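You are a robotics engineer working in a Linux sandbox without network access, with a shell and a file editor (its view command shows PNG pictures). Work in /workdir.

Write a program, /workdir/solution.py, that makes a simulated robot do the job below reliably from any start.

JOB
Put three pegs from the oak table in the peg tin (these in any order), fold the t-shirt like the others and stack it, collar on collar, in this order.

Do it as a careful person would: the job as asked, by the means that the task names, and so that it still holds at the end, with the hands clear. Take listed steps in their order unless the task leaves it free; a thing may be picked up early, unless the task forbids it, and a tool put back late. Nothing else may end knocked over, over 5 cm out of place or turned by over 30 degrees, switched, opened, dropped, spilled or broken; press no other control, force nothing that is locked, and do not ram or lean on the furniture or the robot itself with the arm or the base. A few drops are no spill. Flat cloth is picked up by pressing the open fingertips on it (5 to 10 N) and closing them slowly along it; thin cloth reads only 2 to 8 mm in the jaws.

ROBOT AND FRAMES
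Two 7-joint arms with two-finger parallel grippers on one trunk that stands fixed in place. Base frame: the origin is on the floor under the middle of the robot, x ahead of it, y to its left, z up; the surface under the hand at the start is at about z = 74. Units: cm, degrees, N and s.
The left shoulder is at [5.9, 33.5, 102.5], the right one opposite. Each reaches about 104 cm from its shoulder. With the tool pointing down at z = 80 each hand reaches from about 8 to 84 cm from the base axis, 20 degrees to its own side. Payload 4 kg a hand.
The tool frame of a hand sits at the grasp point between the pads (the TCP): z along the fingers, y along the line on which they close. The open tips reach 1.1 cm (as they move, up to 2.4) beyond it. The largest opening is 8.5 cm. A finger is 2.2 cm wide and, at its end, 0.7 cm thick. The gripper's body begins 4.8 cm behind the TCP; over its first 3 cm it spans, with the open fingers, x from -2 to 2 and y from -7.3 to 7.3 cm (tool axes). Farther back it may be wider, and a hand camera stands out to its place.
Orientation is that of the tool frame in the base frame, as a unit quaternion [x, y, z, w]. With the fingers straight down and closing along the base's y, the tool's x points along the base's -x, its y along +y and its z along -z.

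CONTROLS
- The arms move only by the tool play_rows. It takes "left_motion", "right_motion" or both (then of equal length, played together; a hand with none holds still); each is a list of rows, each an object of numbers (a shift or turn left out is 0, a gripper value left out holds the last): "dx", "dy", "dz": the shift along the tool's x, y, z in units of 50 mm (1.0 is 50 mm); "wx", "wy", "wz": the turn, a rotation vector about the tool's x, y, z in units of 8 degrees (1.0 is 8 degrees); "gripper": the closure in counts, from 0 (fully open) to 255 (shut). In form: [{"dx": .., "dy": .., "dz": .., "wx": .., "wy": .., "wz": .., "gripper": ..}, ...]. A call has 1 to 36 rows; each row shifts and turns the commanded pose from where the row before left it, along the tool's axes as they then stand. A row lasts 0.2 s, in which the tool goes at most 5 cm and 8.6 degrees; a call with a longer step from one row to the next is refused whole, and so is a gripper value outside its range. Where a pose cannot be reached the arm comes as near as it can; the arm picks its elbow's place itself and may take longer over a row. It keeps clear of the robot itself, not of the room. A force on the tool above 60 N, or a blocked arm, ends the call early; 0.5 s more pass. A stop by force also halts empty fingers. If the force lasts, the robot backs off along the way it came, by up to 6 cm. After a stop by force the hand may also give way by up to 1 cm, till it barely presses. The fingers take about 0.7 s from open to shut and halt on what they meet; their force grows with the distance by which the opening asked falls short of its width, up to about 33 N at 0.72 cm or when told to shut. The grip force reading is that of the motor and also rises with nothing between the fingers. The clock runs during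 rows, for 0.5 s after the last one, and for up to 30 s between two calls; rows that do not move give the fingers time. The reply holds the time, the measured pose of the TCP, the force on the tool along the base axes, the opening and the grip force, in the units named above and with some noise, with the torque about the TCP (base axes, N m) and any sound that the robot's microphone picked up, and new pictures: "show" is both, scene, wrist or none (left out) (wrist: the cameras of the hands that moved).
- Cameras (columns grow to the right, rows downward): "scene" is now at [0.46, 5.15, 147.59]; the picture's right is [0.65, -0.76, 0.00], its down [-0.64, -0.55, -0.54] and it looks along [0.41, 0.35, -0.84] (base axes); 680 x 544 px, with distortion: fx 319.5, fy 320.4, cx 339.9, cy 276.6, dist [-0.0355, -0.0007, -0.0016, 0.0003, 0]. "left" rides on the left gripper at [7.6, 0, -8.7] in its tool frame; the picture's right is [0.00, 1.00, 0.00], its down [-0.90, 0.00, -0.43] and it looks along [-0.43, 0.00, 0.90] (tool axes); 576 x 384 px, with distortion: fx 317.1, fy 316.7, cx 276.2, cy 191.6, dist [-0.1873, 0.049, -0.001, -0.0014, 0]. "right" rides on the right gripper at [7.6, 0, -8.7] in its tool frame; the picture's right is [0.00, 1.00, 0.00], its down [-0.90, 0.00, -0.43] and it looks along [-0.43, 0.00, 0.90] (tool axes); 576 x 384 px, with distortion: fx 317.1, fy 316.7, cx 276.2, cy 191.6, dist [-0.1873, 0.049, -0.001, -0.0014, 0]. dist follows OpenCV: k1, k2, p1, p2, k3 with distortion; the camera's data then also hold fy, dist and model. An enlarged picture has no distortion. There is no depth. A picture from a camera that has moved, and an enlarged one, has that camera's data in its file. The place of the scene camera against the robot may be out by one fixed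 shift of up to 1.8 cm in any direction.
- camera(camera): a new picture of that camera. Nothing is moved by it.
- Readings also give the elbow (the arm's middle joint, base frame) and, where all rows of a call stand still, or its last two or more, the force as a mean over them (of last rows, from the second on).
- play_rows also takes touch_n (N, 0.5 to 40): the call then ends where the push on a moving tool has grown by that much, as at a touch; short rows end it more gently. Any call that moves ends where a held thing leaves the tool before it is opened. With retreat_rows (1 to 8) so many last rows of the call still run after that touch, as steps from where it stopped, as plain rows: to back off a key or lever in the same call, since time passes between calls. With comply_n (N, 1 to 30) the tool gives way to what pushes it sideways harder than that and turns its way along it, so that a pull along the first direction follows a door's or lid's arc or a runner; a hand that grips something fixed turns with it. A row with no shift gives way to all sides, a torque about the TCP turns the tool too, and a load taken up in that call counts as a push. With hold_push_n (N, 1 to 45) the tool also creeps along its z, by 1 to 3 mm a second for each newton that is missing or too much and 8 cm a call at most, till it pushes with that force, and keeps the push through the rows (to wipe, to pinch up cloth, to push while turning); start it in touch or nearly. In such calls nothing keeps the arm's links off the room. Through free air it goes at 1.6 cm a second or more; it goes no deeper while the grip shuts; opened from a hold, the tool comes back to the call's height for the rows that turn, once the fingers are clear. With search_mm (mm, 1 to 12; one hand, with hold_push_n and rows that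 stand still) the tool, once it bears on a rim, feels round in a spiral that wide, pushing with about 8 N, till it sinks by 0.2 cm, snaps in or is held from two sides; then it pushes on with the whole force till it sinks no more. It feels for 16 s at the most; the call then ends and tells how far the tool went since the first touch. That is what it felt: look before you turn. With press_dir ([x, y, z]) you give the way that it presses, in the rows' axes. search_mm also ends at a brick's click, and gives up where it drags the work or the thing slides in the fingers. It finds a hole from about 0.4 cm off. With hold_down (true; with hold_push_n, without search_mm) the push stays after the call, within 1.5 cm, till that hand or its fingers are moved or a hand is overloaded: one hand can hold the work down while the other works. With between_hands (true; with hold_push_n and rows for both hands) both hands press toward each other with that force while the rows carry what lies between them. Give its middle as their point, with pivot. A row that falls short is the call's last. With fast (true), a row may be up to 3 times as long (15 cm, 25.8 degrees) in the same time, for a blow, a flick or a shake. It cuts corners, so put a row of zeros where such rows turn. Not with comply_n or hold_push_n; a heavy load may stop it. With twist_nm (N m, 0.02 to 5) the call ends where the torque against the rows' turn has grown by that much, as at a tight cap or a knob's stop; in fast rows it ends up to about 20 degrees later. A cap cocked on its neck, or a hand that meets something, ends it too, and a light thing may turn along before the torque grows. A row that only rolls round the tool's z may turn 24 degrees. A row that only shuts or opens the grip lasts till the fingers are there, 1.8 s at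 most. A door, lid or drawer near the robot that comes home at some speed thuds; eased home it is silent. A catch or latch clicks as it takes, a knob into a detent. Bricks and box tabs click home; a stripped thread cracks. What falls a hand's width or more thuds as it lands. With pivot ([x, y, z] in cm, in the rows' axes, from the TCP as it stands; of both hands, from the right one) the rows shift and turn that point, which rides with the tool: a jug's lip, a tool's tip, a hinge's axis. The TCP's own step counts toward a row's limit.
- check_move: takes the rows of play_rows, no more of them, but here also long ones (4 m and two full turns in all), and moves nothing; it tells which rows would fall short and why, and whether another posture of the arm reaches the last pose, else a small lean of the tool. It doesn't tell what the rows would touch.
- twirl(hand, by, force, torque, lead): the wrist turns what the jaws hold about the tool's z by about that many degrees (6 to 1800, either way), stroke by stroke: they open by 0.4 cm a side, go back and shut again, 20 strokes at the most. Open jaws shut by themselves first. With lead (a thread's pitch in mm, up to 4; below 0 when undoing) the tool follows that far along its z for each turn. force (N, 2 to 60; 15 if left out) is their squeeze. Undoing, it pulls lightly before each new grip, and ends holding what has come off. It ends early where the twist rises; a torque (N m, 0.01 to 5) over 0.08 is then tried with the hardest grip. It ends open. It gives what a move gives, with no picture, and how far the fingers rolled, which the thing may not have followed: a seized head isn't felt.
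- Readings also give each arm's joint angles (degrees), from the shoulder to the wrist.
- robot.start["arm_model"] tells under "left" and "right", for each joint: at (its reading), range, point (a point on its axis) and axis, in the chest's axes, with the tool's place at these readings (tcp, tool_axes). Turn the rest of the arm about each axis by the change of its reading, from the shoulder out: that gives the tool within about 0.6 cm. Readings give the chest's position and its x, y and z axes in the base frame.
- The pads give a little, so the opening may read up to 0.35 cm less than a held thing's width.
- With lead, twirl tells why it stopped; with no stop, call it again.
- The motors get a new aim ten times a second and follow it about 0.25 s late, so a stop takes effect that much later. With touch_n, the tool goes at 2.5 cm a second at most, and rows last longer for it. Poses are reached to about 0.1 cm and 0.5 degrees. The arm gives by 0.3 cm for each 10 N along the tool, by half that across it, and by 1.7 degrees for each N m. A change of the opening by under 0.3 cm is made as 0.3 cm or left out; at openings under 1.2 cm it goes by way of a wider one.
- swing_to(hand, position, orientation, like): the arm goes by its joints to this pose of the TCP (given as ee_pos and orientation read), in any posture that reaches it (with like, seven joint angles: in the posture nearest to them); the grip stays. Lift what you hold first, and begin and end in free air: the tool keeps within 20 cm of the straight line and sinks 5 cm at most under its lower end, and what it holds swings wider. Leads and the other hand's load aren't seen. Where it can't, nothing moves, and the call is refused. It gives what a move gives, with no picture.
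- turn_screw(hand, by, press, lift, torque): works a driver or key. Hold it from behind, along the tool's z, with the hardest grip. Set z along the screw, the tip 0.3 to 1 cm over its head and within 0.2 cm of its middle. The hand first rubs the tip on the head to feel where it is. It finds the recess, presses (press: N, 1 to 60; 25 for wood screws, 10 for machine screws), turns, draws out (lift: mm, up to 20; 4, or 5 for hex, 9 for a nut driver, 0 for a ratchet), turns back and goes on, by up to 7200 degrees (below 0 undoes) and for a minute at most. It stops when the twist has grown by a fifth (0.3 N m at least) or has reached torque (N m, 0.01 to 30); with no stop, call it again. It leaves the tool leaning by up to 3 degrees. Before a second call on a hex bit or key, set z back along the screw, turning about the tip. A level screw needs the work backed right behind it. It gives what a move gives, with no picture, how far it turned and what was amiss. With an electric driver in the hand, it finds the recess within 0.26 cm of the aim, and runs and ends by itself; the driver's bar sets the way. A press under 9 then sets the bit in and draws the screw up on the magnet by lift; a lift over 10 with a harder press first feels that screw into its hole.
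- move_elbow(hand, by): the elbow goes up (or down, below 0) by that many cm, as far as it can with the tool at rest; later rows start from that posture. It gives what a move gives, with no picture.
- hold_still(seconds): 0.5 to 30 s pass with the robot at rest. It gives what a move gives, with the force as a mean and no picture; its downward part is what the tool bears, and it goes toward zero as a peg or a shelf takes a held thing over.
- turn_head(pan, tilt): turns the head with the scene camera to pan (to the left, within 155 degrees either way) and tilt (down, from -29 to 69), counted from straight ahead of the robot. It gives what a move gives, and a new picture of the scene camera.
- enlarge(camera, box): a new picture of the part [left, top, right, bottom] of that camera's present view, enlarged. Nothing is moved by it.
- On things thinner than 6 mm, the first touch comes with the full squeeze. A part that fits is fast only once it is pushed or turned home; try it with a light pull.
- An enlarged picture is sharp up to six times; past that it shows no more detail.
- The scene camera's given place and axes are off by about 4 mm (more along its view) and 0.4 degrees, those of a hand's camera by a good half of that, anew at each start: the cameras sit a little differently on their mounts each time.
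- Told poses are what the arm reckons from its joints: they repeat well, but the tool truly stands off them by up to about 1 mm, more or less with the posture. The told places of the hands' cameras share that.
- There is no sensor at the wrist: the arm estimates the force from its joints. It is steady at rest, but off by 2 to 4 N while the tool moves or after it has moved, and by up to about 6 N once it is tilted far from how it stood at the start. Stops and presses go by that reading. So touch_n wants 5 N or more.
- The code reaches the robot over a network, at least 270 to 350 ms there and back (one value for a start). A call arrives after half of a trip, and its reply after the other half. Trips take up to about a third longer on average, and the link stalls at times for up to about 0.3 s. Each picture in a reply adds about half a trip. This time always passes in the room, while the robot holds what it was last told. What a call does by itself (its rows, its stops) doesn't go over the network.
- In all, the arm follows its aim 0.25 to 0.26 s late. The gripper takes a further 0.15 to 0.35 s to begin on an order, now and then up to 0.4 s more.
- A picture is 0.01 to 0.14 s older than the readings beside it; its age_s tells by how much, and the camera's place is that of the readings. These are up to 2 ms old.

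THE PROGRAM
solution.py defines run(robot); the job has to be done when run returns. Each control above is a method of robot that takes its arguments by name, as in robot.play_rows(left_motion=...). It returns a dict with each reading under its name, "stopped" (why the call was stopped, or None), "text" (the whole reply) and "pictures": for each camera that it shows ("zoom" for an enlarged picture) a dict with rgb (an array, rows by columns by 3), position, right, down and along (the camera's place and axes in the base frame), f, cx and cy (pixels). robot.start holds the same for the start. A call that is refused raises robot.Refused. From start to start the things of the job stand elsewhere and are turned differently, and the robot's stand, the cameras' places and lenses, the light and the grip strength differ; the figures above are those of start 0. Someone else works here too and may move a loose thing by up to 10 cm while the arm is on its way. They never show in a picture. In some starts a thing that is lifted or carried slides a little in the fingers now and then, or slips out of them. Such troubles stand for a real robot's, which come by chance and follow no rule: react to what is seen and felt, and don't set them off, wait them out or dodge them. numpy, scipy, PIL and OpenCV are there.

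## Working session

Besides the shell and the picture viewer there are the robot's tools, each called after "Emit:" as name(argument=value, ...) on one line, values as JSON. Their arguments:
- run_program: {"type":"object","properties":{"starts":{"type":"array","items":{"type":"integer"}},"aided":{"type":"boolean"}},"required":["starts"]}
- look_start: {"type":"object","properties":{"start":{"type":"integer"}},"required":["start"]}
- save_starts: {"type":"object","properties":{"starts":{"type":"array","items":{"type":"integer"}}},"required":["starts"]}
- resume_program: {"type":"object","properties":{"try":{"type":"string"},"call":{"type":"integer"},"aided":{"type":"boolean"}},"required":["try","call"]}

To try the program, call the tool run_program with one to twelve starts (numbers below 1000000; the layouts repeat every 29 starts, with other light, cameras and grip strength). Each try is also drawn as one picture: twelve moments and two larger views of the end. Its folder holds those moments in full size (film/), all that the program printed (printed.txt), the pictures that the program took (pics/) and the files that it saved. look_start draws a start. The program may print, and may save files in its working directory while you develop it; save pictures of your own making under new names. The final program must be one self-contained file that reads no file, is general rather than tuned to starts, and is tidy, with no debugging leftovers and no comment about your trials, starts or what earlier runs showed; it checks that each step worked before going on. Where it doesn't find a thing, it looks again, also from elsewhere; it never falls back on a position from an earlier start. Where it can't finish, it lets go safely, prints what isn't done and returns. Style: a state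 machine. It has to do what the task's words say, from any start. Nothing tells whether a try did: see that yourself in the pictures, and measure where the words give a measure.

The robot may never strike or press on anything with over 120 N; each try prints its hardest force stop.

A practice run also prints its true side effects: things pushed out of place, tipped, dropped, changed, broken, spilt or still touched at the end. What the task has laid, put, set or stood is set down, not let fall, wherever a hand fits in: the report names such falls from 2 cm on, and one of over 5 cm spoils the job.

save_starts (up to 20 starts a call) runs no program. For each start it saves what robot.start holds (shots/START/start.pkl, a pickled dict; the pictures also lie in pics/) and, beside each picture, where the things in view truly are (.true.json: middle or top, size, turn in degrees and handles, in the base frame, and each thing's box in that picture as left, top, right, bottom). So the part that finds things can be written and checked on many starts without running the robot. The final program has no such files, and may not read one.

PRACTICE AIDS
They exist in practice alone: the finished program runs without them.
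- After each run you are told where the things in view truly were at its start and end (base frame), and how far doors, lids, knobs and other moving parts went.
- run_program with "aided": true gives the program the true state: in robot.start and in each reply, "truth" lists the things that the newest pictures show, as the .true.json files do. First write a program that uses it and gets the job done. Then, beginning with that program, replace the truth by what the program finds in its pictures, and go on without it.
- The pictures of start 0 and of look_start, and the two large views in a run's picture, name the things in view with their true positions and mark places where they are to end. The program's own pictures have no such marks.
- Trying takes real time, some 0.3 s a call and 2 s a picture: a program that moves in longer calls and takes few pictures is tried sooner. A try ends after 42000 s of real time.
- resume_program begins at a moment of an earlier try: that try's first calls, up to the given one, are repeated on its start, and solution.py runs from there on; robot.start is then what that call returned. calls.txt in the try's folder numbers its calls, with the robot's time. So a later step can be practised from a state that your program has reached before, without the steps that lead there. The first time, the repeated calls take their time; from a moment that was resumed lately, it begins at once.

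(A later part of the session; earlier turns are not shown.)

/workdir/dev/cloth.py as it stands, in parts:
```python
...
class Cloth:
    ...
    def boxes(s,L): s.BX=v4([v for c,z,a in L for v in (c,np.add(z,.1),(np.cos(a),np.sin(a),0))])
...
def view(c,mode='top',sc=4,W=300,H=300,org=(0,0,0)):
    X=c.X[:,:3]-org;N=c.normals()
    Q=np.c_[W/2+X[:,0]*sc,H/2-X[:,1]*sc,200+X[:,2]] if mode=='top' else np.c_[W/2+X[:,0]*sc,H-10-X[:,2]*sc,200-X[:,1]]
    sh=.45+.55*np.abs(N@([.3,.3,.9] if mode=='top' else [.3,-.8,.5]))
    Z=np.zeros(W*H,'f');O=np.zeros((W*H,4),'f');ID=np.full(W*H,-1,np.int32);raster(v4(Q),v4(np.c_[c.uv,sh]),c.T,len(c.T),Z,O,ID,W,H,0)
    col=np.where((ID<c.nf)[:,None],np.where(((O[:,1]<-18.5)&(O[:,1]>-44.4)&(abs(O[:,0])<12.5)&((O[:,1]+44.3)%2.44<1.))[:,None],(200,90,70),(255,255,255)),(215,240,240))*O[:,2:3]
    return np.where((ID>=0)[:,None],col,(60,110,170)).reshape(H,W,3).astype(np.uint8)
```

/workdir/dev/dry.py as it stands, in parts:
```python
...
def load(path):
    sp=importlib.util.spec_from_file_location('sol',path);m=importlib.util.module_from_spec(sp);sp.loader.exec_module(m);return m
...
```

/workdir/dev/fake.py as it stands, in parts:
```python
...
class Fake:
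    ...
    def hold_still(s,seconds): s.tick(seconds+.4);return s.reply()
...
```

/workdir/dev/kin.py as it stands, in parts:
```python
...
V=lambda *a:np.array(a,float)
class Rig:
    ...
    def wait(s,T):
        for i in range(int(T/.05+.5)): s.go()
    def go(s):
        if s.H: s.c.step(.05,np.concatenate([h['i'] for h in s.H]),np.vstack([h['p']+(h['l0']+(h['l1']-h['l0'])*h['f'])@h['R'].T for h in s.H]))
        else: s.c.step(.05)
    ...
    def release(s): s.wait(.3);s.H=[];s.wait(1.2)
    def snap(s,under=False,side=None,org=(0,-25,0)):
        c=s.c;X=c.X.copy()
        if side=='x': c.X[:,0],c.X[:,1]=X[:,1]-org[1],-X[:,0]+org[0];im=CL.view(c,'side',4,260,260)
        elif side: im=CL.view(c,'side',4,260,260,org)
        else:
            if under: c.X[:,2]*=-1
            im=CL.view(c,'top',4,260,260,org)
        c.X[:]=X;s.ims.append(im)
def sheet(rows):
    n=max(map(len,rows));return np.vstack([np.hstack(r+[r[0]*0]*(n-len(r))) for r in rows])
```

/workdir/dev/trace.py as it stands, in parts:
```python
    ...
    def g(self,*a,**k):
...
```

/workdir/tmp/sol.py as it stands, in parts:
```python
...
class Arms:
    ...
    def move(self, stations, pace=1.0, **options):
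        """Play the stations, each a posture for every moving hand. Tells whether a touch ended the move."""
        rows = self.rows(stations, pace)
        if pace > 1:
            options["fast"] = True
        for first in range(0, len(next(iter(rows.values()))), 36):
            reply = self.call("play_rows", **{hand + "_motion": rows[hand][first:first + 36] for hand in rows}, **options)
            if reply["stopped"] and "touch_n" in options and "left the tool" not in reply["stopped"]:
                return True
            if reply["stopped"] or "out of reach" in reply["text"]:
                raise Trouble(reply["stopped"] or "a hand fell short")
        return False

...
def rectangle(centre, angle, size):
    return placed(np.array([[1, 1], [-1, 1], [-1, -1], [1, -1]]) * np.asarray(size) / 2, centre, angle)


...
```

```bash
cd /workdir; cat > dev/rig.py <<'E'
"""Cloth with free-floating pinches that can turn in space, and a pile."""
import sys,os;sys.path.insert(0,'/workdir/dev')
import cloth as CL,numpy as np,cv2
from scipy.spatial.transform import Rotation as Ro,Slerp
from kin import Rig as Rig0,V,sheet
class Rig(Rig0):
    def pinch(s,P,closing,w=4,z=0,only=None):
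        for p,a in zip(P,closing):
            p=V(*p,z+.3);R=s.R(a);l=(s.c.X[:,:3]-p)@R;m=(abs(l[:,1])<w/2+.1)&(abs(l[:,0])<1.2)&(l[:,2]<4)&(l[:,2]>-1)
            if only is not None: m&=only(s.c)
            i=np.where(m)[0];l0=l[i];l1=l0.copy();l1[:,1]*=.14*4/w
            z0=np.minimum(l0[:,2],1.2)*.5
            l1[:,2]=z0+.1+np.maximum(w/2-abs(l0[:,1])-.3,0)*.9;l1[:,1]+=np.clip(l0[:,1],-.6,.6)*z0*.5
            s.H.append(dict(i=i,l0=l0,l1=l1,p=p,R=R,a=a,f=0))
        for f in np.linspace(0,1,14):
            for h in s.H: h['f']=max(f,h['f'])
            s.go()
    def move(s,P,v=23,rot=None):
        P=[V(*p) for p in P];p0=[h['p'] for h in s.H];R0=[h['R'] for h in s.H];n=max(3,int(max(np.linalg.norm(a-b) for a,b in zip(P,p0))/v/.05))
        rot=rot or [(0,0,0)]*len(P)
        for k in range(1,n+1):
            for h,a,b,R,r in zip(s.H,p0,P,R0,rot): h['p']=a+(b-a)*k/n;h['R']=Ro.from_rotvec(np.radians(r)*k/n).as_matrix()@R
            s.go()
    def pile(s,x,y):
        s.P=(x,y);s.c.boxes([((0,0,-1.5),(200,200,1.5),0),((x,y,1.8),(10.3,11.5,1.9),0)])
    def final(s):
        c=s.c;x,y=s.P;sc=6
        for under in (0,1):
            X=c.X.copy()
            if under: c.X[:,2]*=-1
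            im=CL.view(c,'top',sc,260,260,(x,y,0));c.X[:]=X
            for m,col in((0,(0,200,0)),(2.5,(0,0,255))): cv2.rectangle(im,(int(130-(10.75+m)*sc),int(130-(12.2+m)*sc)),(int(130+(10.75+m)*sc),int(130+(12.2+m)*sc)),col,1)
            s.ims.append(im)
        X=c.X[:,:3]-(x,y,0);return X.min(0).round(1).tolist(),X.max(0).round(1).tolist()
def strip(par,a=10.3):
    r=Rig(**par);fn='/workdir/tmp/strip%s_%s.npy'%('_'.join(map(str,par.values())),a)
    if os.path.exists(fn): r.c.X[:]=np.load(fn);r.c.O[:]=r.c.X;r.c.V[:]=0;return r
    tp=1.2;S,Hm=-5.2,-48;H=18
    r.pinch([(-a+tp,S),(-a,Hm)],[0,0]);both=lambda x,z:[(x+tp,S+.7,z),(x,Hm-.7,z)]
    r.move(both(-a+H*.9,H));r.wait(.3);r.move(both(-a+H*.9-4,H-2));r.move(both(-a,2.5));r.move(both(-a-2,.8));r.release()
    e=r.c.X[abs(r.c.uv[:,1]+35)<5,0].min();x=e+2*a-.3;H=15
    r.pinch([(x-tp,S),(x,Hm)],[0,0]);f=lambda t,dz=0,dx=0:[(x-tp-H*.95*t+dx,S+.7,H*t+dz),(x-H*.95*t+dx,Hm-.7,H*t+dz)]
    r.move(f(1));r.wait(.3);r.move(f(.85,0,1));r.move(f(.1,.8));r.move(f(0,.8,-.3));r.release();np.save(fn,r.c.X);return r
E
cat > dev/rec3.py <<'E'
from rig import *
from multiprocessing import Pool
import time
def run(o):
    t=time.time();r=strip(o.get('par',{}),o.get('a',10.3));c=r.c
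    m=abs(c.uv[:,1]+25)<4;x0,x1=c.X[m,0].min(),c.X[m,0].max();xm=(x0+x1)/2;top=c.X[:,1].max();y=top-24.3
    r.snap(under=True);ins=o.get('ins',2.5);st=o.get('st',.3);px,py=xm+30,y
    if o['m'] in('top','all','edge'):
        r.pinch([(x0+ins,y),(x1-ins,y)],[0,0] if o['m']=='edge' else [90,90],w=o.get('w',4),only=(lambda c:abs(c.uv[:,0])<10.5) if o['m']=='top' else None)
        h=(x1-x0)/2-ins+st;g=lambda x,y,z:[(x-h,y,z),(x+h,y,z)];tl=o.get('tilt',0)
        r.move(g(xm,y,12),rot=[(0,-tl,0),(0,tl,0)]);r.move(g(xm,y,29.5));r.pile(px,py);r.move(g(px,py+13,29.5));r.wait(.6);r.snap(side='y',org=(px,0,0));r.snap(side='x',org=(0,py,0))
        r.move(g(px,py+12,26));r.move(g(px,py+2,16));r.move(g(px,py-8.5,7.2));r.move(g(px,py-11,5.3));r.release()
    if o['m']=='H':
        y=top-o.get('dn',5.5);m=abs(c.X[:,1]-y)<1;x0,x1=c.X[m,0].min(),c.X[m,0].max();xm=(x0+x1)/2
        r.pinch([(x0+ins,y),(x1-ins,y)],[90,90],w=4);h=(x1-x0)/2-ins+st;g=lambda x,y,z:[(x-h,y,z),(x+h,y,z)]
        r.move(g(xm,y-15,25));r.move(g(xm,y-30,50));r.pile(px,py);r.move(g(px,py+13,50));r.wait(.8);r.snap(side='y',org=(px,0,0));r.snap(side='x',org=(0,py,0))
        r.move(g(px,py+11,46));r.move(g(px,py-11,24));r.move(g(px,py-9,21));r.move(g(px,py+4,9));r.move(g(px,py+7.5,6));r.release()
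    print(o,r.final(),round(time.time()-t),flush=True);return r.ims
if __name__=='__main__':
    O=eval(sys.argv[1]);cv2.imwrite('tmp/a.png',sheet(Pool(2).map(run,O,1)))
E
export OMP_NUM_THREADS=1 OPENBLAS_NUM_THREADS=1; time python3 dev/rec3.py "[dict(m='top',ins=4.5),dict(m='all',ins=4.5),dict(m='all',ins=2.5),dict(m='edge',ins=1.7),dict(m='edge',ins=1.7,tilt=70),dict(m='H')]"
```

```text
{'m': 'top', 'ins': 4.5} ([-16.6, -12.6, 0.1], [16.1, 12.1, 6.9]) 17
{'m': 'all', 'ins': 4.5} ([-11.8, -13.2, 3.7], [10.7, 11.6, 8.0]) 17
{'m': 'edge', 'ins': 1.7} ([-12.7, -13.2, 0.1], [13.2, 11.9, 7.8]) 8
{'m': 'all', 'ins': 2.5} ([-12.1, -12.9, 2.9], [12.0, 11.2, 7.5]) 9
{'m': 'edge', 'ins': 1.7, 'tilt': 70} ([-13.0, -13.2, 2.6], [14.0, 12.0, 7.5]) 8
{'m': 'H'} ([-15.2, -9.4, 0.1], [15.0, 13.6, 7.8]) 10
real	0m36.723s
user	1m10.155s
sys	0m0.101s
```

View /workdir/tmp/a.png

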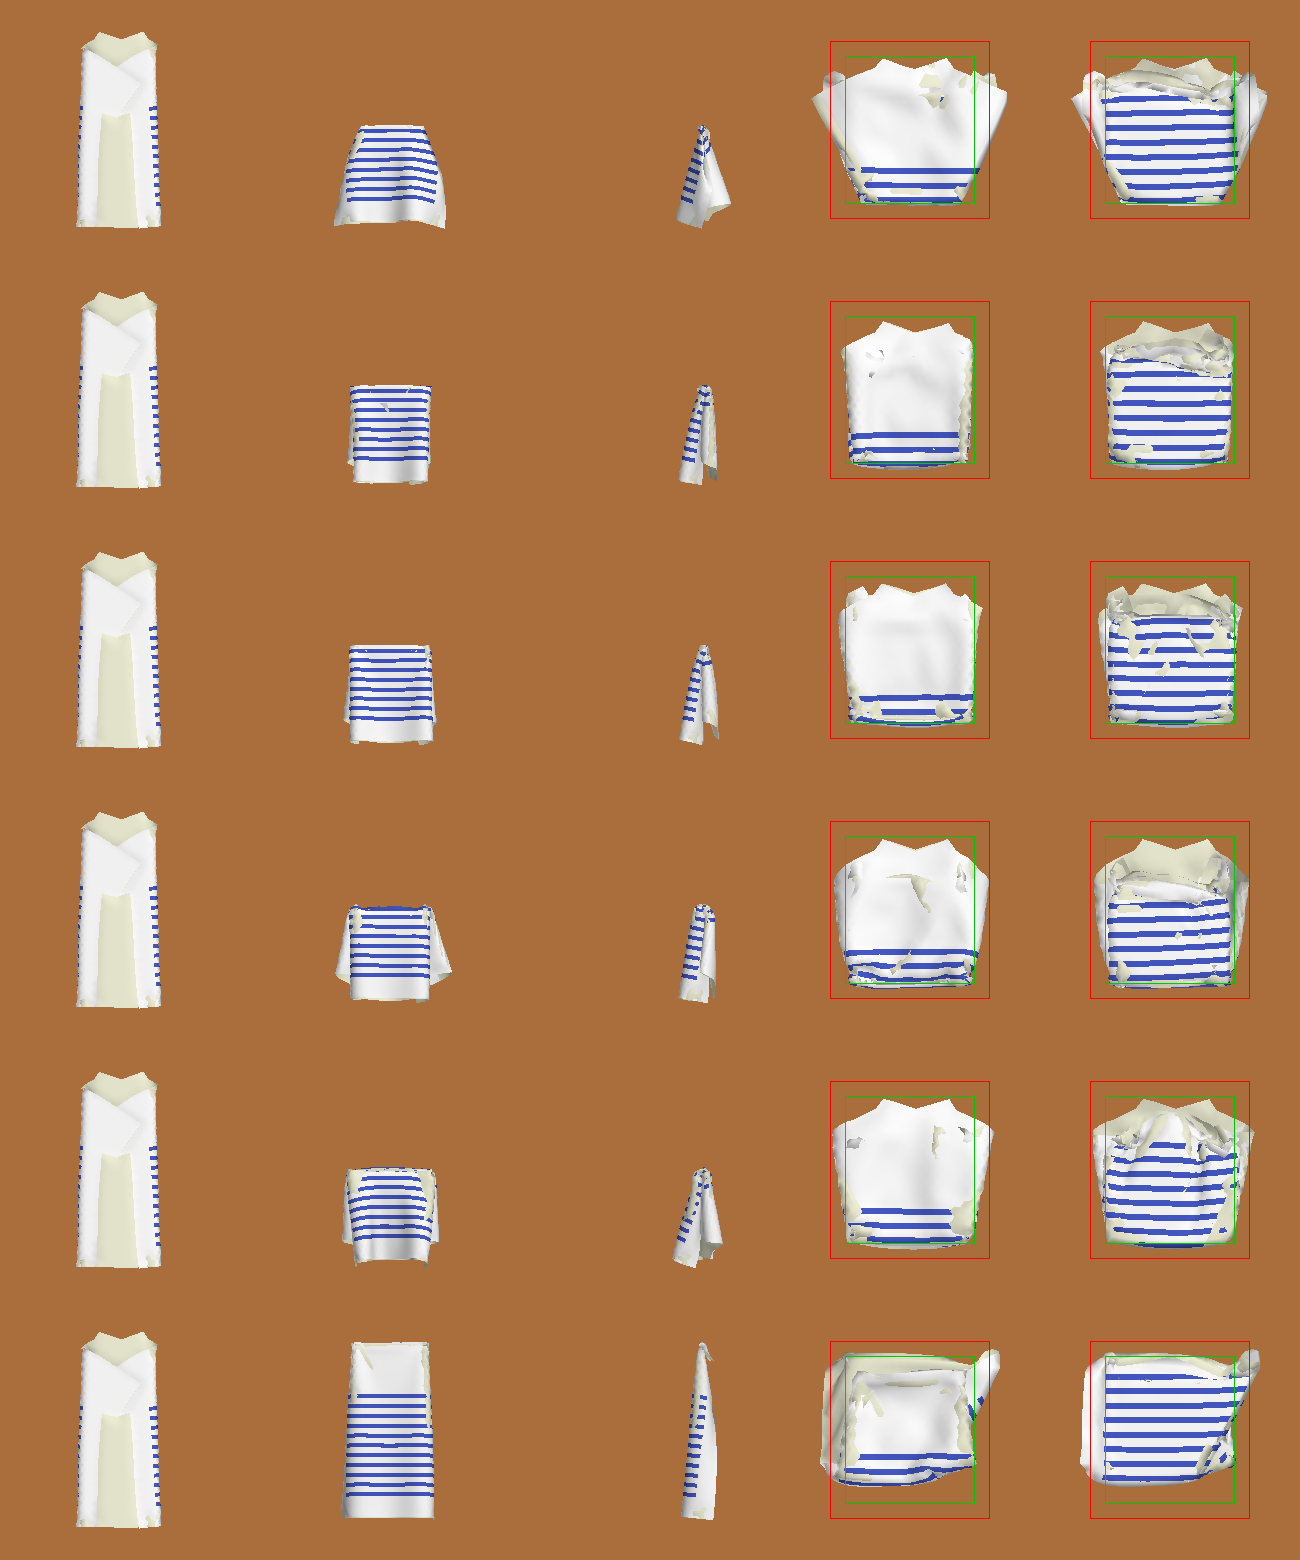

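```bash
cd /workdir; cp solution.py tmp/solution_wave3.py; cat > solution.py <<'E'
import time,os
def run(robot):
    t=time.time()
    for i in range(6): robot.hold_still(seconds=3)
    print('wall',round(t)%10000,round(time.time())%10000,robot.start['t'])
E
```

```text
(no output)
```

Emit:
resume_program(try="009_start7", call=2)

```text
start 7: the program ran to its end; ended at 40 s after 6 calls; force stops 0; side effects: none; picture: runs/010_start7/film.png
truly, at the start (base frame, cm): peg middle [60.0, 40.7, 74.8], turned -8.0 degrees; dolly tin top [29.4, -28.5, 74.4], turned -95.0 degrees; peg middle [34.3, -0.2, 74.8], turned 50.0 degrees; peg middle [28.6, 14.9, 74.8], turned 61.0 degrees; white t-shirt middle [54.7, 10.3, 77.3], its own corners (two of the hem, then the upper outer ends) [[51.6, 11.1, 77.3], [54.5, 6.9, 74.1], [57.0, 16.4, 74.1], [59.6, -0.8, 74.1]], the middle of its top edge [59.9, 8.4, 74.1], 18% lying open; folded white t-shirt middle [52.2, -21.2, 77.1], turned -88.0 degrees; folded white t-shirt middle [53.1, -20.7, 75.0], turned -90.0 degrees; peg tin middle [29.4, -28.5, 76.2], turned -95.0 degrees
truly, at the end (base frame, cm): peg middle [60.0, 40.7, 74.8], turned -8.0 degrees; dolly tin top [29.4, -28.5, 74.4], turned -95.0 degrees; peg middle [34.3, -0.2, 74.8], turned 50.0 degrees; peg middle [28.6, 14.9, 74.8], turned 61.0 degrees; white t-shirt middle [54.7, 10.3, 77.3], its own corners (two of the hem, then the upper outer ends) [[51.6, 11.1, 77.3], [54.5, 6.9, 74.1], [57.0, 16.4, 74.1], [59.6, -0.8, 74.1]], the middle of its top edge [59.9, 8.4, 74.1], 18% lying open
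wall 5644 5693 16.7
```

Emit:
resume_program(try="009_start19", call=2)

```text
start 19: the program ran to its end; ended at 42 s after 6 calls; force stops 0; side effects: none; picture: runs/011_start19/film.png
truly, at the start (base frame, cm): peg middle [59.2, 37.3, 74.8], turned 76.0 degrees; dolly tin top [33.2, -25.5, 74.4], turned -96.0 degrees; peg middle [35.8, -2.1, 74.8], turned 89.0 degrees; peg middle [62.0, -15.6, 74.8], turned 60.0 degrees; white t-shirt middle [53.8, 13.2, 77.3], its own corners (two of the hem, then the upper outer ends) [[50.8, 14.2, 77.3], [53.3, 9.7, 74.1], [56.5, 19.1, 74.1], [57.8, 1.7, 74.1]], the middle of its top edge [58.8, 10.9, 74.1], 18% lying open; peg tin middle [33.2, -25.5, 76.2], turned -96.0 degrees; folded white t-shirt middle [56.6, -36.7, 77.1], turned -98.0 degrees; folded white t-shirt middle [57.5, -37.1, 75.0], turned -101.0 degrees
truly, at the end (base frame, cm): peg middle [59.2, 37.3, 74.8], turned 76.0 degrees; dolly tin top [33.2, -25.5, 74.4], turned -96.0 degrees; peg middle [35.8, -2.1, 74.8], turned 89.0 degrees; peg middle [62.0, -15.6, 74.8], turned 60.0 degrees; white t-shirt middle [53.8, 13.2, 77.3], its own corners (two of the hem, then the upper outer ends) [[50.8, 14.2, 77.3], [53.3, 9.7, 74.1], [56.5, 19.1, 74.1], [57.8, 1.7, 74.1]], the middle of its top edge [58.8, 10.9, 74.1], 18% lying open
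wall 5807 5856 18.1
```

```bash
cd /workdir; cp tmp/solution_wave3.py solution.py; cat > dev/rec4.py <<'E'
from rig import *
from multiprocessing import Pool
import time
def run(o):
    t=time.time();r=Rig(**o.get('par',{}));c=r.c;yh=-o.get('half',24);px,py=o.get('off',3),60
    r.pinch([(-13,yh),(13,yh)],[90,90]);g=lambda y,z:[(-13.3,y,z),(13.3,y,z)]
    r.move(g(yh,30));r.pile(px,py);r.move(g(py+13,30),v=40);r.wait(.8);r.move(g(py+12,26));r.move(g(py+2,16));r.move(g(py-8.5,7.2));r.move(g(py-11,5.3));r.release()
    r.snap(org=(px,py,0));a=10.1
    for k,sg in enumerate((1,-1)):
        m=abs(c.uv[:,0]-sg*a)<1;x=c.X[m,0].mean() if k==0 else c.X[:,0].max()-2*a-.4
        m=abs(c.X[:,0]-x)<1;y0,y1=c.X[m,1].min()+1.4,c.X[m,1].max()-1.4
        only={'hem':lambda c:(c.uv[:,1]<-40)|((c.uv[:,1]>yh-1)&(c.uv[:,1]<-15)),'top':lambda c:c.uv[:,1]>yh-1,'all':None}[o['m']]
        if o['m']=='top': y1-=3.5
        r.pinch([(x,y0),(x,y1)],[0,0],z=3.7,only=only);H=(18,16)[k];f=lambda x,z:[(x,y0-.4,z+3.7),(x,y1+.4,z+3.7)]
        for sh,z in((.3,.5*H),(.9,H),(.5,.56*H),(.12,3)): r.move(f(x-sg*sh*H,z))
        r.move(f(px+a+.3 if k==0 else x-.5,1.3));r.release();r.snap(org=(px,py,0))
    print(o,r.final(),round(time.time()-t),flush=True);return r.ims
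if __name__=='__main__':
    O=eval(sys.argv[1]);cv2.imwrite('tmp/a.png',sheet(Pool(2).map(run,O,1)))
E
export OMP_NUM_THREADS=1 OPENBLAS_NUM_THREADS=1; time python3 dev/rec4.py "[dict(m='hem'),dict(m='top'),dict(m='all'),dict(m='hem',par=dict(bend=.01))]"
```

```text
{'m': 'hem'} ([-11.3, -10.9, 0.9], [10.2, 15.4, 8.7]) 22
{'m': 'top'} ([-13.2, -12.2, 1.8], [10.3, 13.0, 8.0]) 23
{'m': 'hem', 'par': {'bend': 0.01}} ([-11.6, -11.5, 0.2], [10.0, 15.4, 8.2]) 22
{'m': 'all'} ([-11.8, -12.6, 0.8], [10.0, 14.2, 7.7]) 23
real	0m45.927s
user	1m30.207s
sys	0m0.103s
```

View /workdir/tmp/a.png

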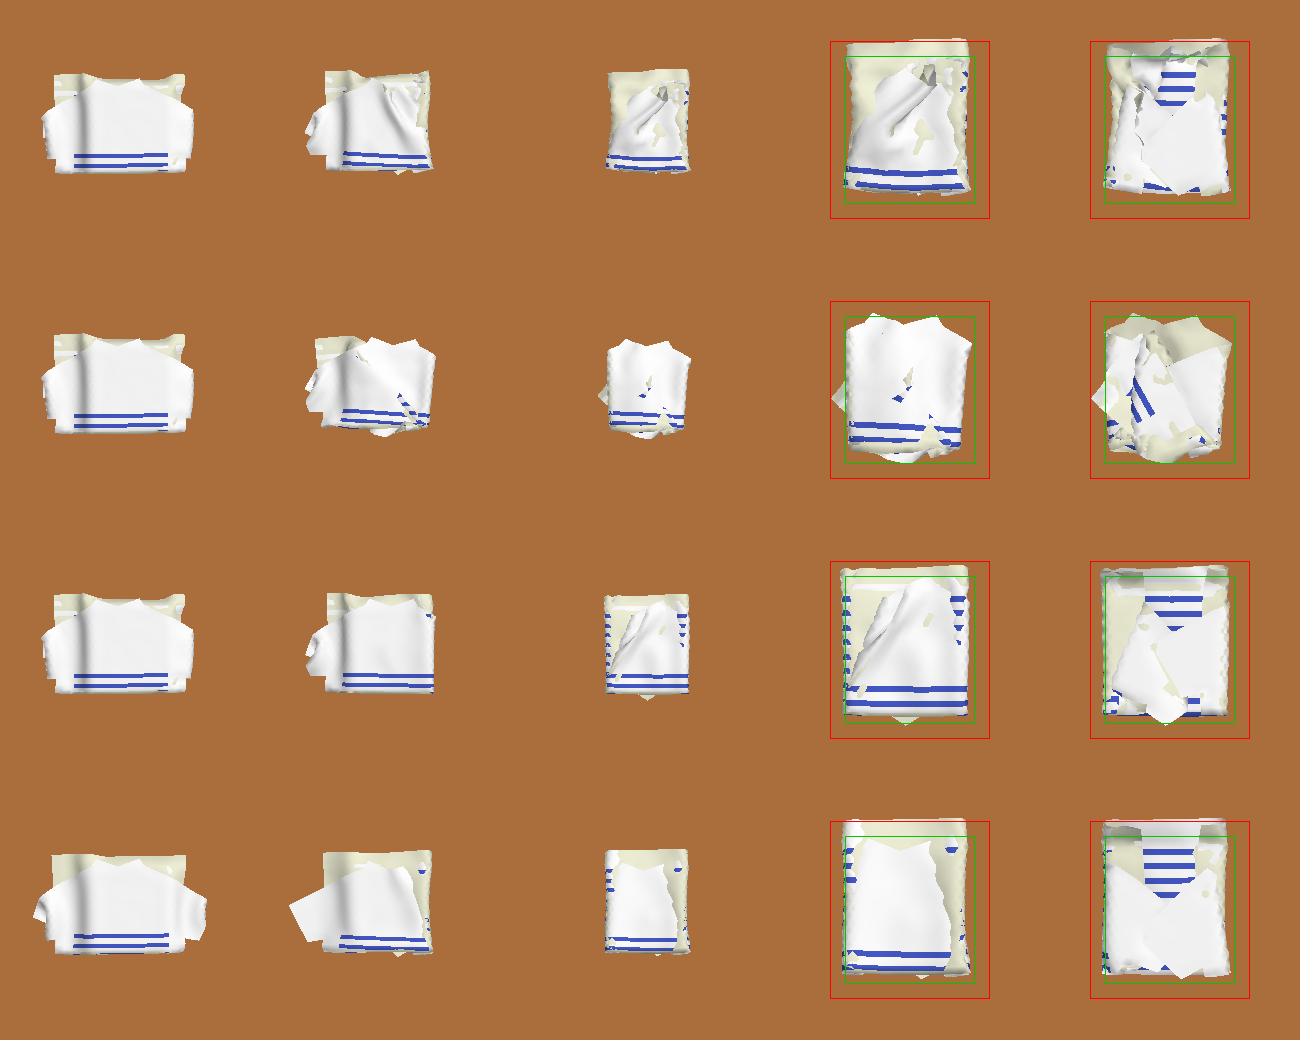

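```bash
cd /workdir; for r in 7 20 17 16 19 13; do echo "--- $r"; cat runs/009_start$r/printed.txt | cut -c1-110; done; echo; awk '/== move_peg/{p=1} /== unfold/{exit} p' runs/009_start20/log.txt | grep -v "^    \[\|^== \|enlarge" | sed 's/play_rows//; s/ F\[[^]]*\]//g; s/real=//' | cut -c1-150 | head -90
```

```text
--- 7
move_peg: stopped in row 5 (left hand): the held thing left the tool; the commanded pose is now the measured o
unfold: a pinch came up empty
fold_second_side: a pinch came up empty
--- 20
move_peg: the jaws missed the peg
move_peg: stopped in row 14 (left hand): the held thing left the tool; the commanded pose is now the measured 
move_peg: stopped in row 4 (left hand): the held thing left the tool; the commanded pose is now the measured o
fold_second_side: stopped in row 13 (right hand): the held thing left the tool; the commanded pose is now the 
unfold: a pinch came up empty
Not done: the t-shirt is not folded neatly on the pile.
--- 17
move_peg: the jaws missed the peg
move_peg: the peg did not come down in its place
unfold: a pinch came up empty
unfold: a pinch came up empty
move_peg: the hand's camera shows no peg there
move_peg: the hand's camera shows no peg there
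unfold: a pinch came up empty
Not done: only 2 of the three pegs are in the tin.
Not done: the t-shirt is not folded neatly on the pile.
--- 16
move_peg: the peg did not come down in its place
unfold: stopped in row 5 (right hand): the held thing left the tool; the commanded pose is now the measured on
unfold: a pinch came up empty
Not done: the t-shirt is not folded neatly on the pile.
--- 19
fold_onto_pile: a pinch came up empty
--- 13
unfold: a pinch came up empty

#9 2 ['fast'] t=28.7 93 l:[48.3, 27.2, 88.9] ln16 j3=-32 o0.0 r:[48.6, -8.0, 89.1] ln16 j3=-37 o0.0 
#10 13 ['fast'] t=33.0 109 l:[20.2, 76.7, 104.0] ln16 j3=4 o0.0 r:[20.1, -76.6, 103.9] ln16 j3=5 o0.0 
   visible_pegs -> [[[28.5, -1.0], 160.0], [[44.2, 36.5], 140.0], [[50.5, -3.0], 80.0]] 
#12 16 ['fast'] t=40.4 136 l:[28.7, -1.1, 89.7] ln16 j3=-39 o4.96 
#13 camera
#14 3 [] t=44.8 154 l:[27.5, -1.1, 77.1] ln10 j3=-21 o4.96 
#15 3 ['touch_n'] t=46.7 159 l:[27.5, -1.0, 74.5] ln10 j3=-15 o4.96 
#16 1 [] t=48.9 167 l:[27.6, -1.0, 74.5] ln10 j3=-15 o1.57 
#17 2 [] t=50.4 174 l:[27.5, -1.0, 84.0] ln8 j3=-39 o1.57 
#18 14 [] t=54.1 192 l:[34.4, -32.6, 83.1] ln10 j3=-48 o1.57 
#19 camera
#20 1 [] t=56.1 204 l:[34.3, -32.6, 80.0] ln10 j3=-48 o1.57 
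#21 9 ['touch_n'] t=59.6 219 l:[34.4, -32.6, 74.8] ln10 j3=-46 o1.57 stopped in row 9 (left hand): the force on the tool changed by as much
#22 1 [] t=60.9 224 l:[34.3, -32.6, 74.8] ln10 j3=-46 o2.56 
#23 2 [] t=62.2 227 l:[34.3, -32.6, 82.0] ln10 j3=-46 o2.56 
#24 2 ['fast'] t=63.5 231 l:[34.2, -32.5, 89.0] ln24 j3=-53 o2.56 
#25 22 ['fast'] t=69.5 250 l:[20.1, 76.7, 103.8] ln16 j3=-8 o2.56 
   visible_pegs -> [[[44.2, 36.5], 140.0], [[50.5, -3.0], 80.0]] 
#27 12 ['fast'] t=76.0 274 l:[44.2, 36.4, 89.4] ln8 j3=-40 o4.96 
#28 camera
#29 3 [] t=81.0 293 l:[43.6, 36.4, 77.0] ln10 j3=-30 o4.96 
#30 3 ['touch_n'] t=83.0 301 l:[43.8, 36.2, 74.5] ln10 j3=-25 o4.96 
#31 1 [] t=84.9 308 l:[43.7, 36.2, 74.6] ln10 j3=-25 o1.6 
#32 4 [] t=86.8 316 l:[43.8, 36.2, 90.1] ln8 j3=-40 o1.6 
#33 20 [] t=91.8 341 l:[30.9, -31.6, 82.9] ln10 j3=-46 o1.6 
#34 camera
#35 1 [] t=93.6 352 l:[31.0, -31.6, 80.1] ln9 j3=-45 o1.6 
#36 9 ['touch_n'] t=96.9 369 l:[31.0, -31.6, 75.0] ln10 j3=-44 o1.6 stopped in row 9 (left hand): the force on the tool changed by as much
#37 1 [] t=98.4 376 l:[31.0, -31.5, 75.0] ln10 j3=-44 o2.56 
#38 2 [] t=99.8 381 l:[31.0, -31.7, 82.0] ln10 j3=-46 o2.56 
#39 2 ['fast'] t=101.9 388 l:[31.0, -31.8, 88.9] ln24 j3=-52 o2.56 
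#40 22 ['fast'] t=107.9 410 l:[20.6, 76.9, 103.7] ln16 j3=-4 o2.56 
   visible_pegs -> [[[50.5, -3.0], 80.0]] 
#42 16 ['fast'] t=116.1 437 l:[50.6, -2.9, 89.7] ln16 j3=-46 o4.96 
#43 camera
#44 3 [] t=121.5 458 l:[49.9, -3.6, 77.1] ln15 j3=-45 o4.96 
#45 3 ['touch_n'] t=123.4 463 l:[49.9, -3.5, 74.5] ln15 j3=-44 o4.96 
#46 1 [] t=125.3 470 l:[49.9, -3.5, 74.6] ln15 j3=-44 o0.0 
!! move_peg: the jaws missed the peg
#47 3 ['fast'] t=127.2 477 l:[49.9, -3.5, 89.0] ln16 j3=-42 o0.0 
#48 16 ['fast'] t=131.4 493 l:[20.0, 76.9, 104.1] ln16 j3=2 o0.0 
   visible_pegs -> [[[48.8, -10.0], 80.0]] 
#50 17 ['fast'] t=139.8 522 l:[48.9, -9.9, 89.3] ln16 j3=-44 o5.04 
#51 camera
#52 3 [] t=145.1 539 l:[48.4, -10.6, 77.0] ln15 j3=-45 o5.04 
#53 3 ['touch_n'] t=147.0 543 l:[48.5, -10.5, 74.7] ln15 j3=-44 o5.04 
#54 1 [] t=149.1 549 l:[48.5, -10.5, 74.6] ln15 j3=-44 o1.6 
#55 4 [] t=151.6 559 l:[48.5, -10.5, 89.9] ln16 j3=-43 o1.6 
#56 10 [] t=155.3 573 l:[32.7, -32.2, 83.1] ln15 j3=-43 o1.6 
#57 camera
#58 1 ['fast'] t=157.3 581 l:[32.6, -32.2, 88.9] ln24 j3=-49 o1.6 
#59 22 ['fast'] t=163.3 609 l:[20.9, 76.8, 103.9] ln16 j3=2 o1.6 
#61 3 [] t=165.7 618 l:[20.9, 76.7, 90.1] ln16 j3=-0 o1.6 
#62 33 [] t=169.6 633 l:[63.4, 36.8, 89.9] ln16 j3=-23 o0.0 stopped in row 14 (left hand): the held thing left the tool; the comma
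     ['heard: thud']
!! move_peg: stopped in row 14 (left hand): the held thing left the tool; the commanded pose is now the measured one
#63 1 ['fast'] t=171.4 637 l:[63.3, 36.9, 89.9] ln16 j3=-23 o0.0 
#64 12 ['fast'] t=175.4 646 l:[20.3, 76.8, 104.0] ln16 j3=2 o0.0 
   visible_pegs -> [[[60.8, 44.8], 170.0]] 
#66 9 ['fast'] t=182.1 665 l:[60.8, 45.1, 89.3] ln16 j3=-21 o4.96 
#67 camera
#68 3 [] t=187.6 680 l:[60.3, 44.4, 77.2] ln15 j3=-21 o4.96 
#69 3 ['touch_n'] t=189.5 685 l:[60.3, 44.4, 74.6] ln15 j3=-19 o4.96 
#70 1 [] t=191.1 689 l:[60.3, 44.4, 74.6] ln15 j3=-19 o1.6 
#71 4 [] t=192.8 697 l:[60.2, 44.6, 89.2] ln16 j3=-21 o0.0 stopped in row 4 (left hand): the held thing left the tool; the comman
!! move_peg: stopped in row 4 (left hand): the held thing left the tool; the commanded pose is now the measured one
#72 1 ['fast'] t=193.9 701 l:[60.2, 44.6, 89.2] ln16 j3=-21 o0.0 
#73 9 ['fast'] t=197.4 712 l:[20.3, 76.7, 103.8] ln16 j3=6 o0.0 
   visible_pegs -> [[[59.8, 40.5], 155.0]] 
#75 10 ['fast'] t=204.3 740 l:[59.7, 40.7, 89.3] ln16 j3=-24 o4.96 
#76 camera
#77 3 [] t=209.6 762 l:[58.9, 40.6, 77.1] ln15 j3=-25 o4.96 
#78 3 ['touch_n'] t=211.4 771 l:[59.1, 40.8, 74.6] ln15 j3=-23 o4.96 
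#79 1 [] t=213.1 778 l:[59.1, 40.8, 74.6] ln15 j3=-23 o1.6 
#80 4 [] t=214.8 787 l:[59.0, 40.7, 90.1] ln16 j3=-23 o1.6 
#81 21 [] t=220.0 816 l:[32.7, -32.2, 82.8] ln15 j3=-40 o1.6 
#82 camera
#83 1 ['fast'] t=222.7 830 l:[32.6, -32.2, 88.8] ln23 j3=-44 o1.6 
#84 22 ['fast'] t=227.9 857 l:[20.2, 76.7, 103.9] ln16 j3=11 o1.6 
#86 3 [] t=231.0 874 l:[20.3, 76.7, 90.1] ln16 j3=7 o1.6 
#87 33 [] t=238.5 914 l:[33.0, -32.2, 83.1] ln15 j3=-38 o1.6 
#88 1 [] t=239.7 921 l:[32.5, -32.1, 79.9] ln15 j3=-37 o1.6 
#89 9 ['touch_n'] t=242.5 934 l:[32.7, -32.2, 76.8] ln15 j3=-37 o1.6 stopped in row 7 (left hand): the force on the tool changed by as much
#90 1 [] t=243.8 940 l:[32.7, -32.2, 76.8] ln15 j3=-37 o2.59 
#91 2 [] t=245.1 944 l:[32.5, -32.1, 82.0] ln15 j3=-38 o2.59 
#92 2 ['fast'] t=246.5 949 l:[32.6, -32.1, 89.0] ln24 j3=-43 o2.59 
#93 22 ['fast'] t=252.6 970 l:[20.2, 76.6, 104.2] ln16 j3=13 o2.59 
   TRUE [[49.9, 18.1, 77.3], [50.7, 13.0, 74.1], [57.0, 20.7, 74.1], [52.2, 3.9, 74.1]] [56.3, 12.2, 74.1] 0.19 85.3
   visible_pegs -> [] 
```

```bash
cd /workdir; cat dev/load.py dev/dry.py; python3 - <<'E'
import pickle,glob,numpy as np,cv2
ims=[]
for r in (7,20,17,16,19,13):
    n=0
    for f in sorted(glob.glob(f'runs/009_start{r}/st*.pkl')):
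        s=pickle.load(open(f,'rb'))
        for h in('left','right'):
            if h in s['pictures'] and 0.7<s[h+'_opening']<2.3 and n<2:
                im=cv2.resize(s['pictures'][h]['rgb'][...,::-1],(384,256));cv2.putText(im,f[14:],(5,20),0,.6,(0,255,0),2);ims.append(im);n+=1
ims=ims[:12]
cv2.imwrite('tmp/a.png',np.vstack([np.hstack(ims[i:i+4]) for i in range(0,12,4)]))
E
python3 - <<'E'
import pickle,glob,json
import collections
c=collections.Counter()
for d in sorted(glob.glob('/workdir/shots/*')):
    n=set()
    for f in glob.glob(d+'/pics/*.true.json'):
        t=json.load(open(f));t=t if isinstance(t,list) else t.get('things',t)
        n|={tuple(x['centre']) for x in t if x['name']=='peg'}
    c[len(n)]+=1
print(c)
E
```

```text
import sys,glob,json,pickle,cv2,numpy as np,os
def pic(f):
    c=json.load(open(f[:-4]+'.json'));c['rgb']=cv2.imread(f)[...,::-1].copy();return c
def build(*names):
    g={}
    exec(''.join(open(f'/workdir/src/{n}.py').read() for n in names),g);return g
def sheet(ims,cols):
    H=max(i.shape[0] for i in ims);W=max(i.shape[1] for i in ims);ims=[np.pad(i,((0,H-i.shape[0]),(0,W-i.shape[1]),(0,0))) for i in ims]
    ims=ims+[ims[0]*0]*(-len(ims)%cols);return np.vstack([np.hstack(ims[i:i+cols]) for i in range(0,len(ims),cols)])
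def label(im,t): im=np.ascontiguousarray(im);cv2.putText(im,str(t),(3,13),0,.45,(0,255,255),1);return im
"""dry.py STARTS: run tmp/sol.py on the stand-in."""
import sys,os,time,importlib.util,traceback,shutil
sys.path.insert(0,'/workdir/dev')
from fake import *
from cam import Cam
def load(path):
    sp=importlib.util.spec_from_file_location('sol',path);m=importlib.util.module_from_spec(sp);sp.loader.exec_module(m);return m
def verdict(f):
    R=rotv([0,0,np.radians(f.pile[1])]);l=(f.X()-[*f.pile[0],78.1])@R;lo,hi=l.min(0),l.max(0)
    T=rotv([0,0,np.radians(f.tin[1])]);n=sum((abs(((q['p']-[*f.tin[0],0])@T)[:2])<[4,4.5]).all() for q in f.pegs)
    return f"pegs {n} x {lo[0]:.1f}..{hi[0]:.1f} y {lo[1]:.1f}..{hi[1]:.1f} z {lo[2]:.1f}..{hi[2]:.1f} neck {l[f.c.keys[4]].round(1)}"
def one(start):
    d=f'/workdir/tmp/dry{start}';shutil.rmtree(d,ignore_errors=True);os.makedirs(d);t=time.time();f=Fake(start,start//29,**eval(os.environ.get('PAR','{}')));f.cam=Cam(f);os.chdir(d)
    try: load('/workdir/tmp/sol.py').run(f)
    except Exception: traceback.print_exc()
    print(start,'t',round(f.t),'active',round(f.active),'real',round(time.time()-t),'shift',f.cam.shift.round(1),verdict(f),f.notes[:8],flush=True)
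    if f.film: cv2.imwrite('film.png',sheet(f.film,6))
if __name__=='__main__':
    from multiprocessing import Pool
    Pool(2).map(one,list(map(int,sys.argv[1:])),1)
Counter({3: 29})
```

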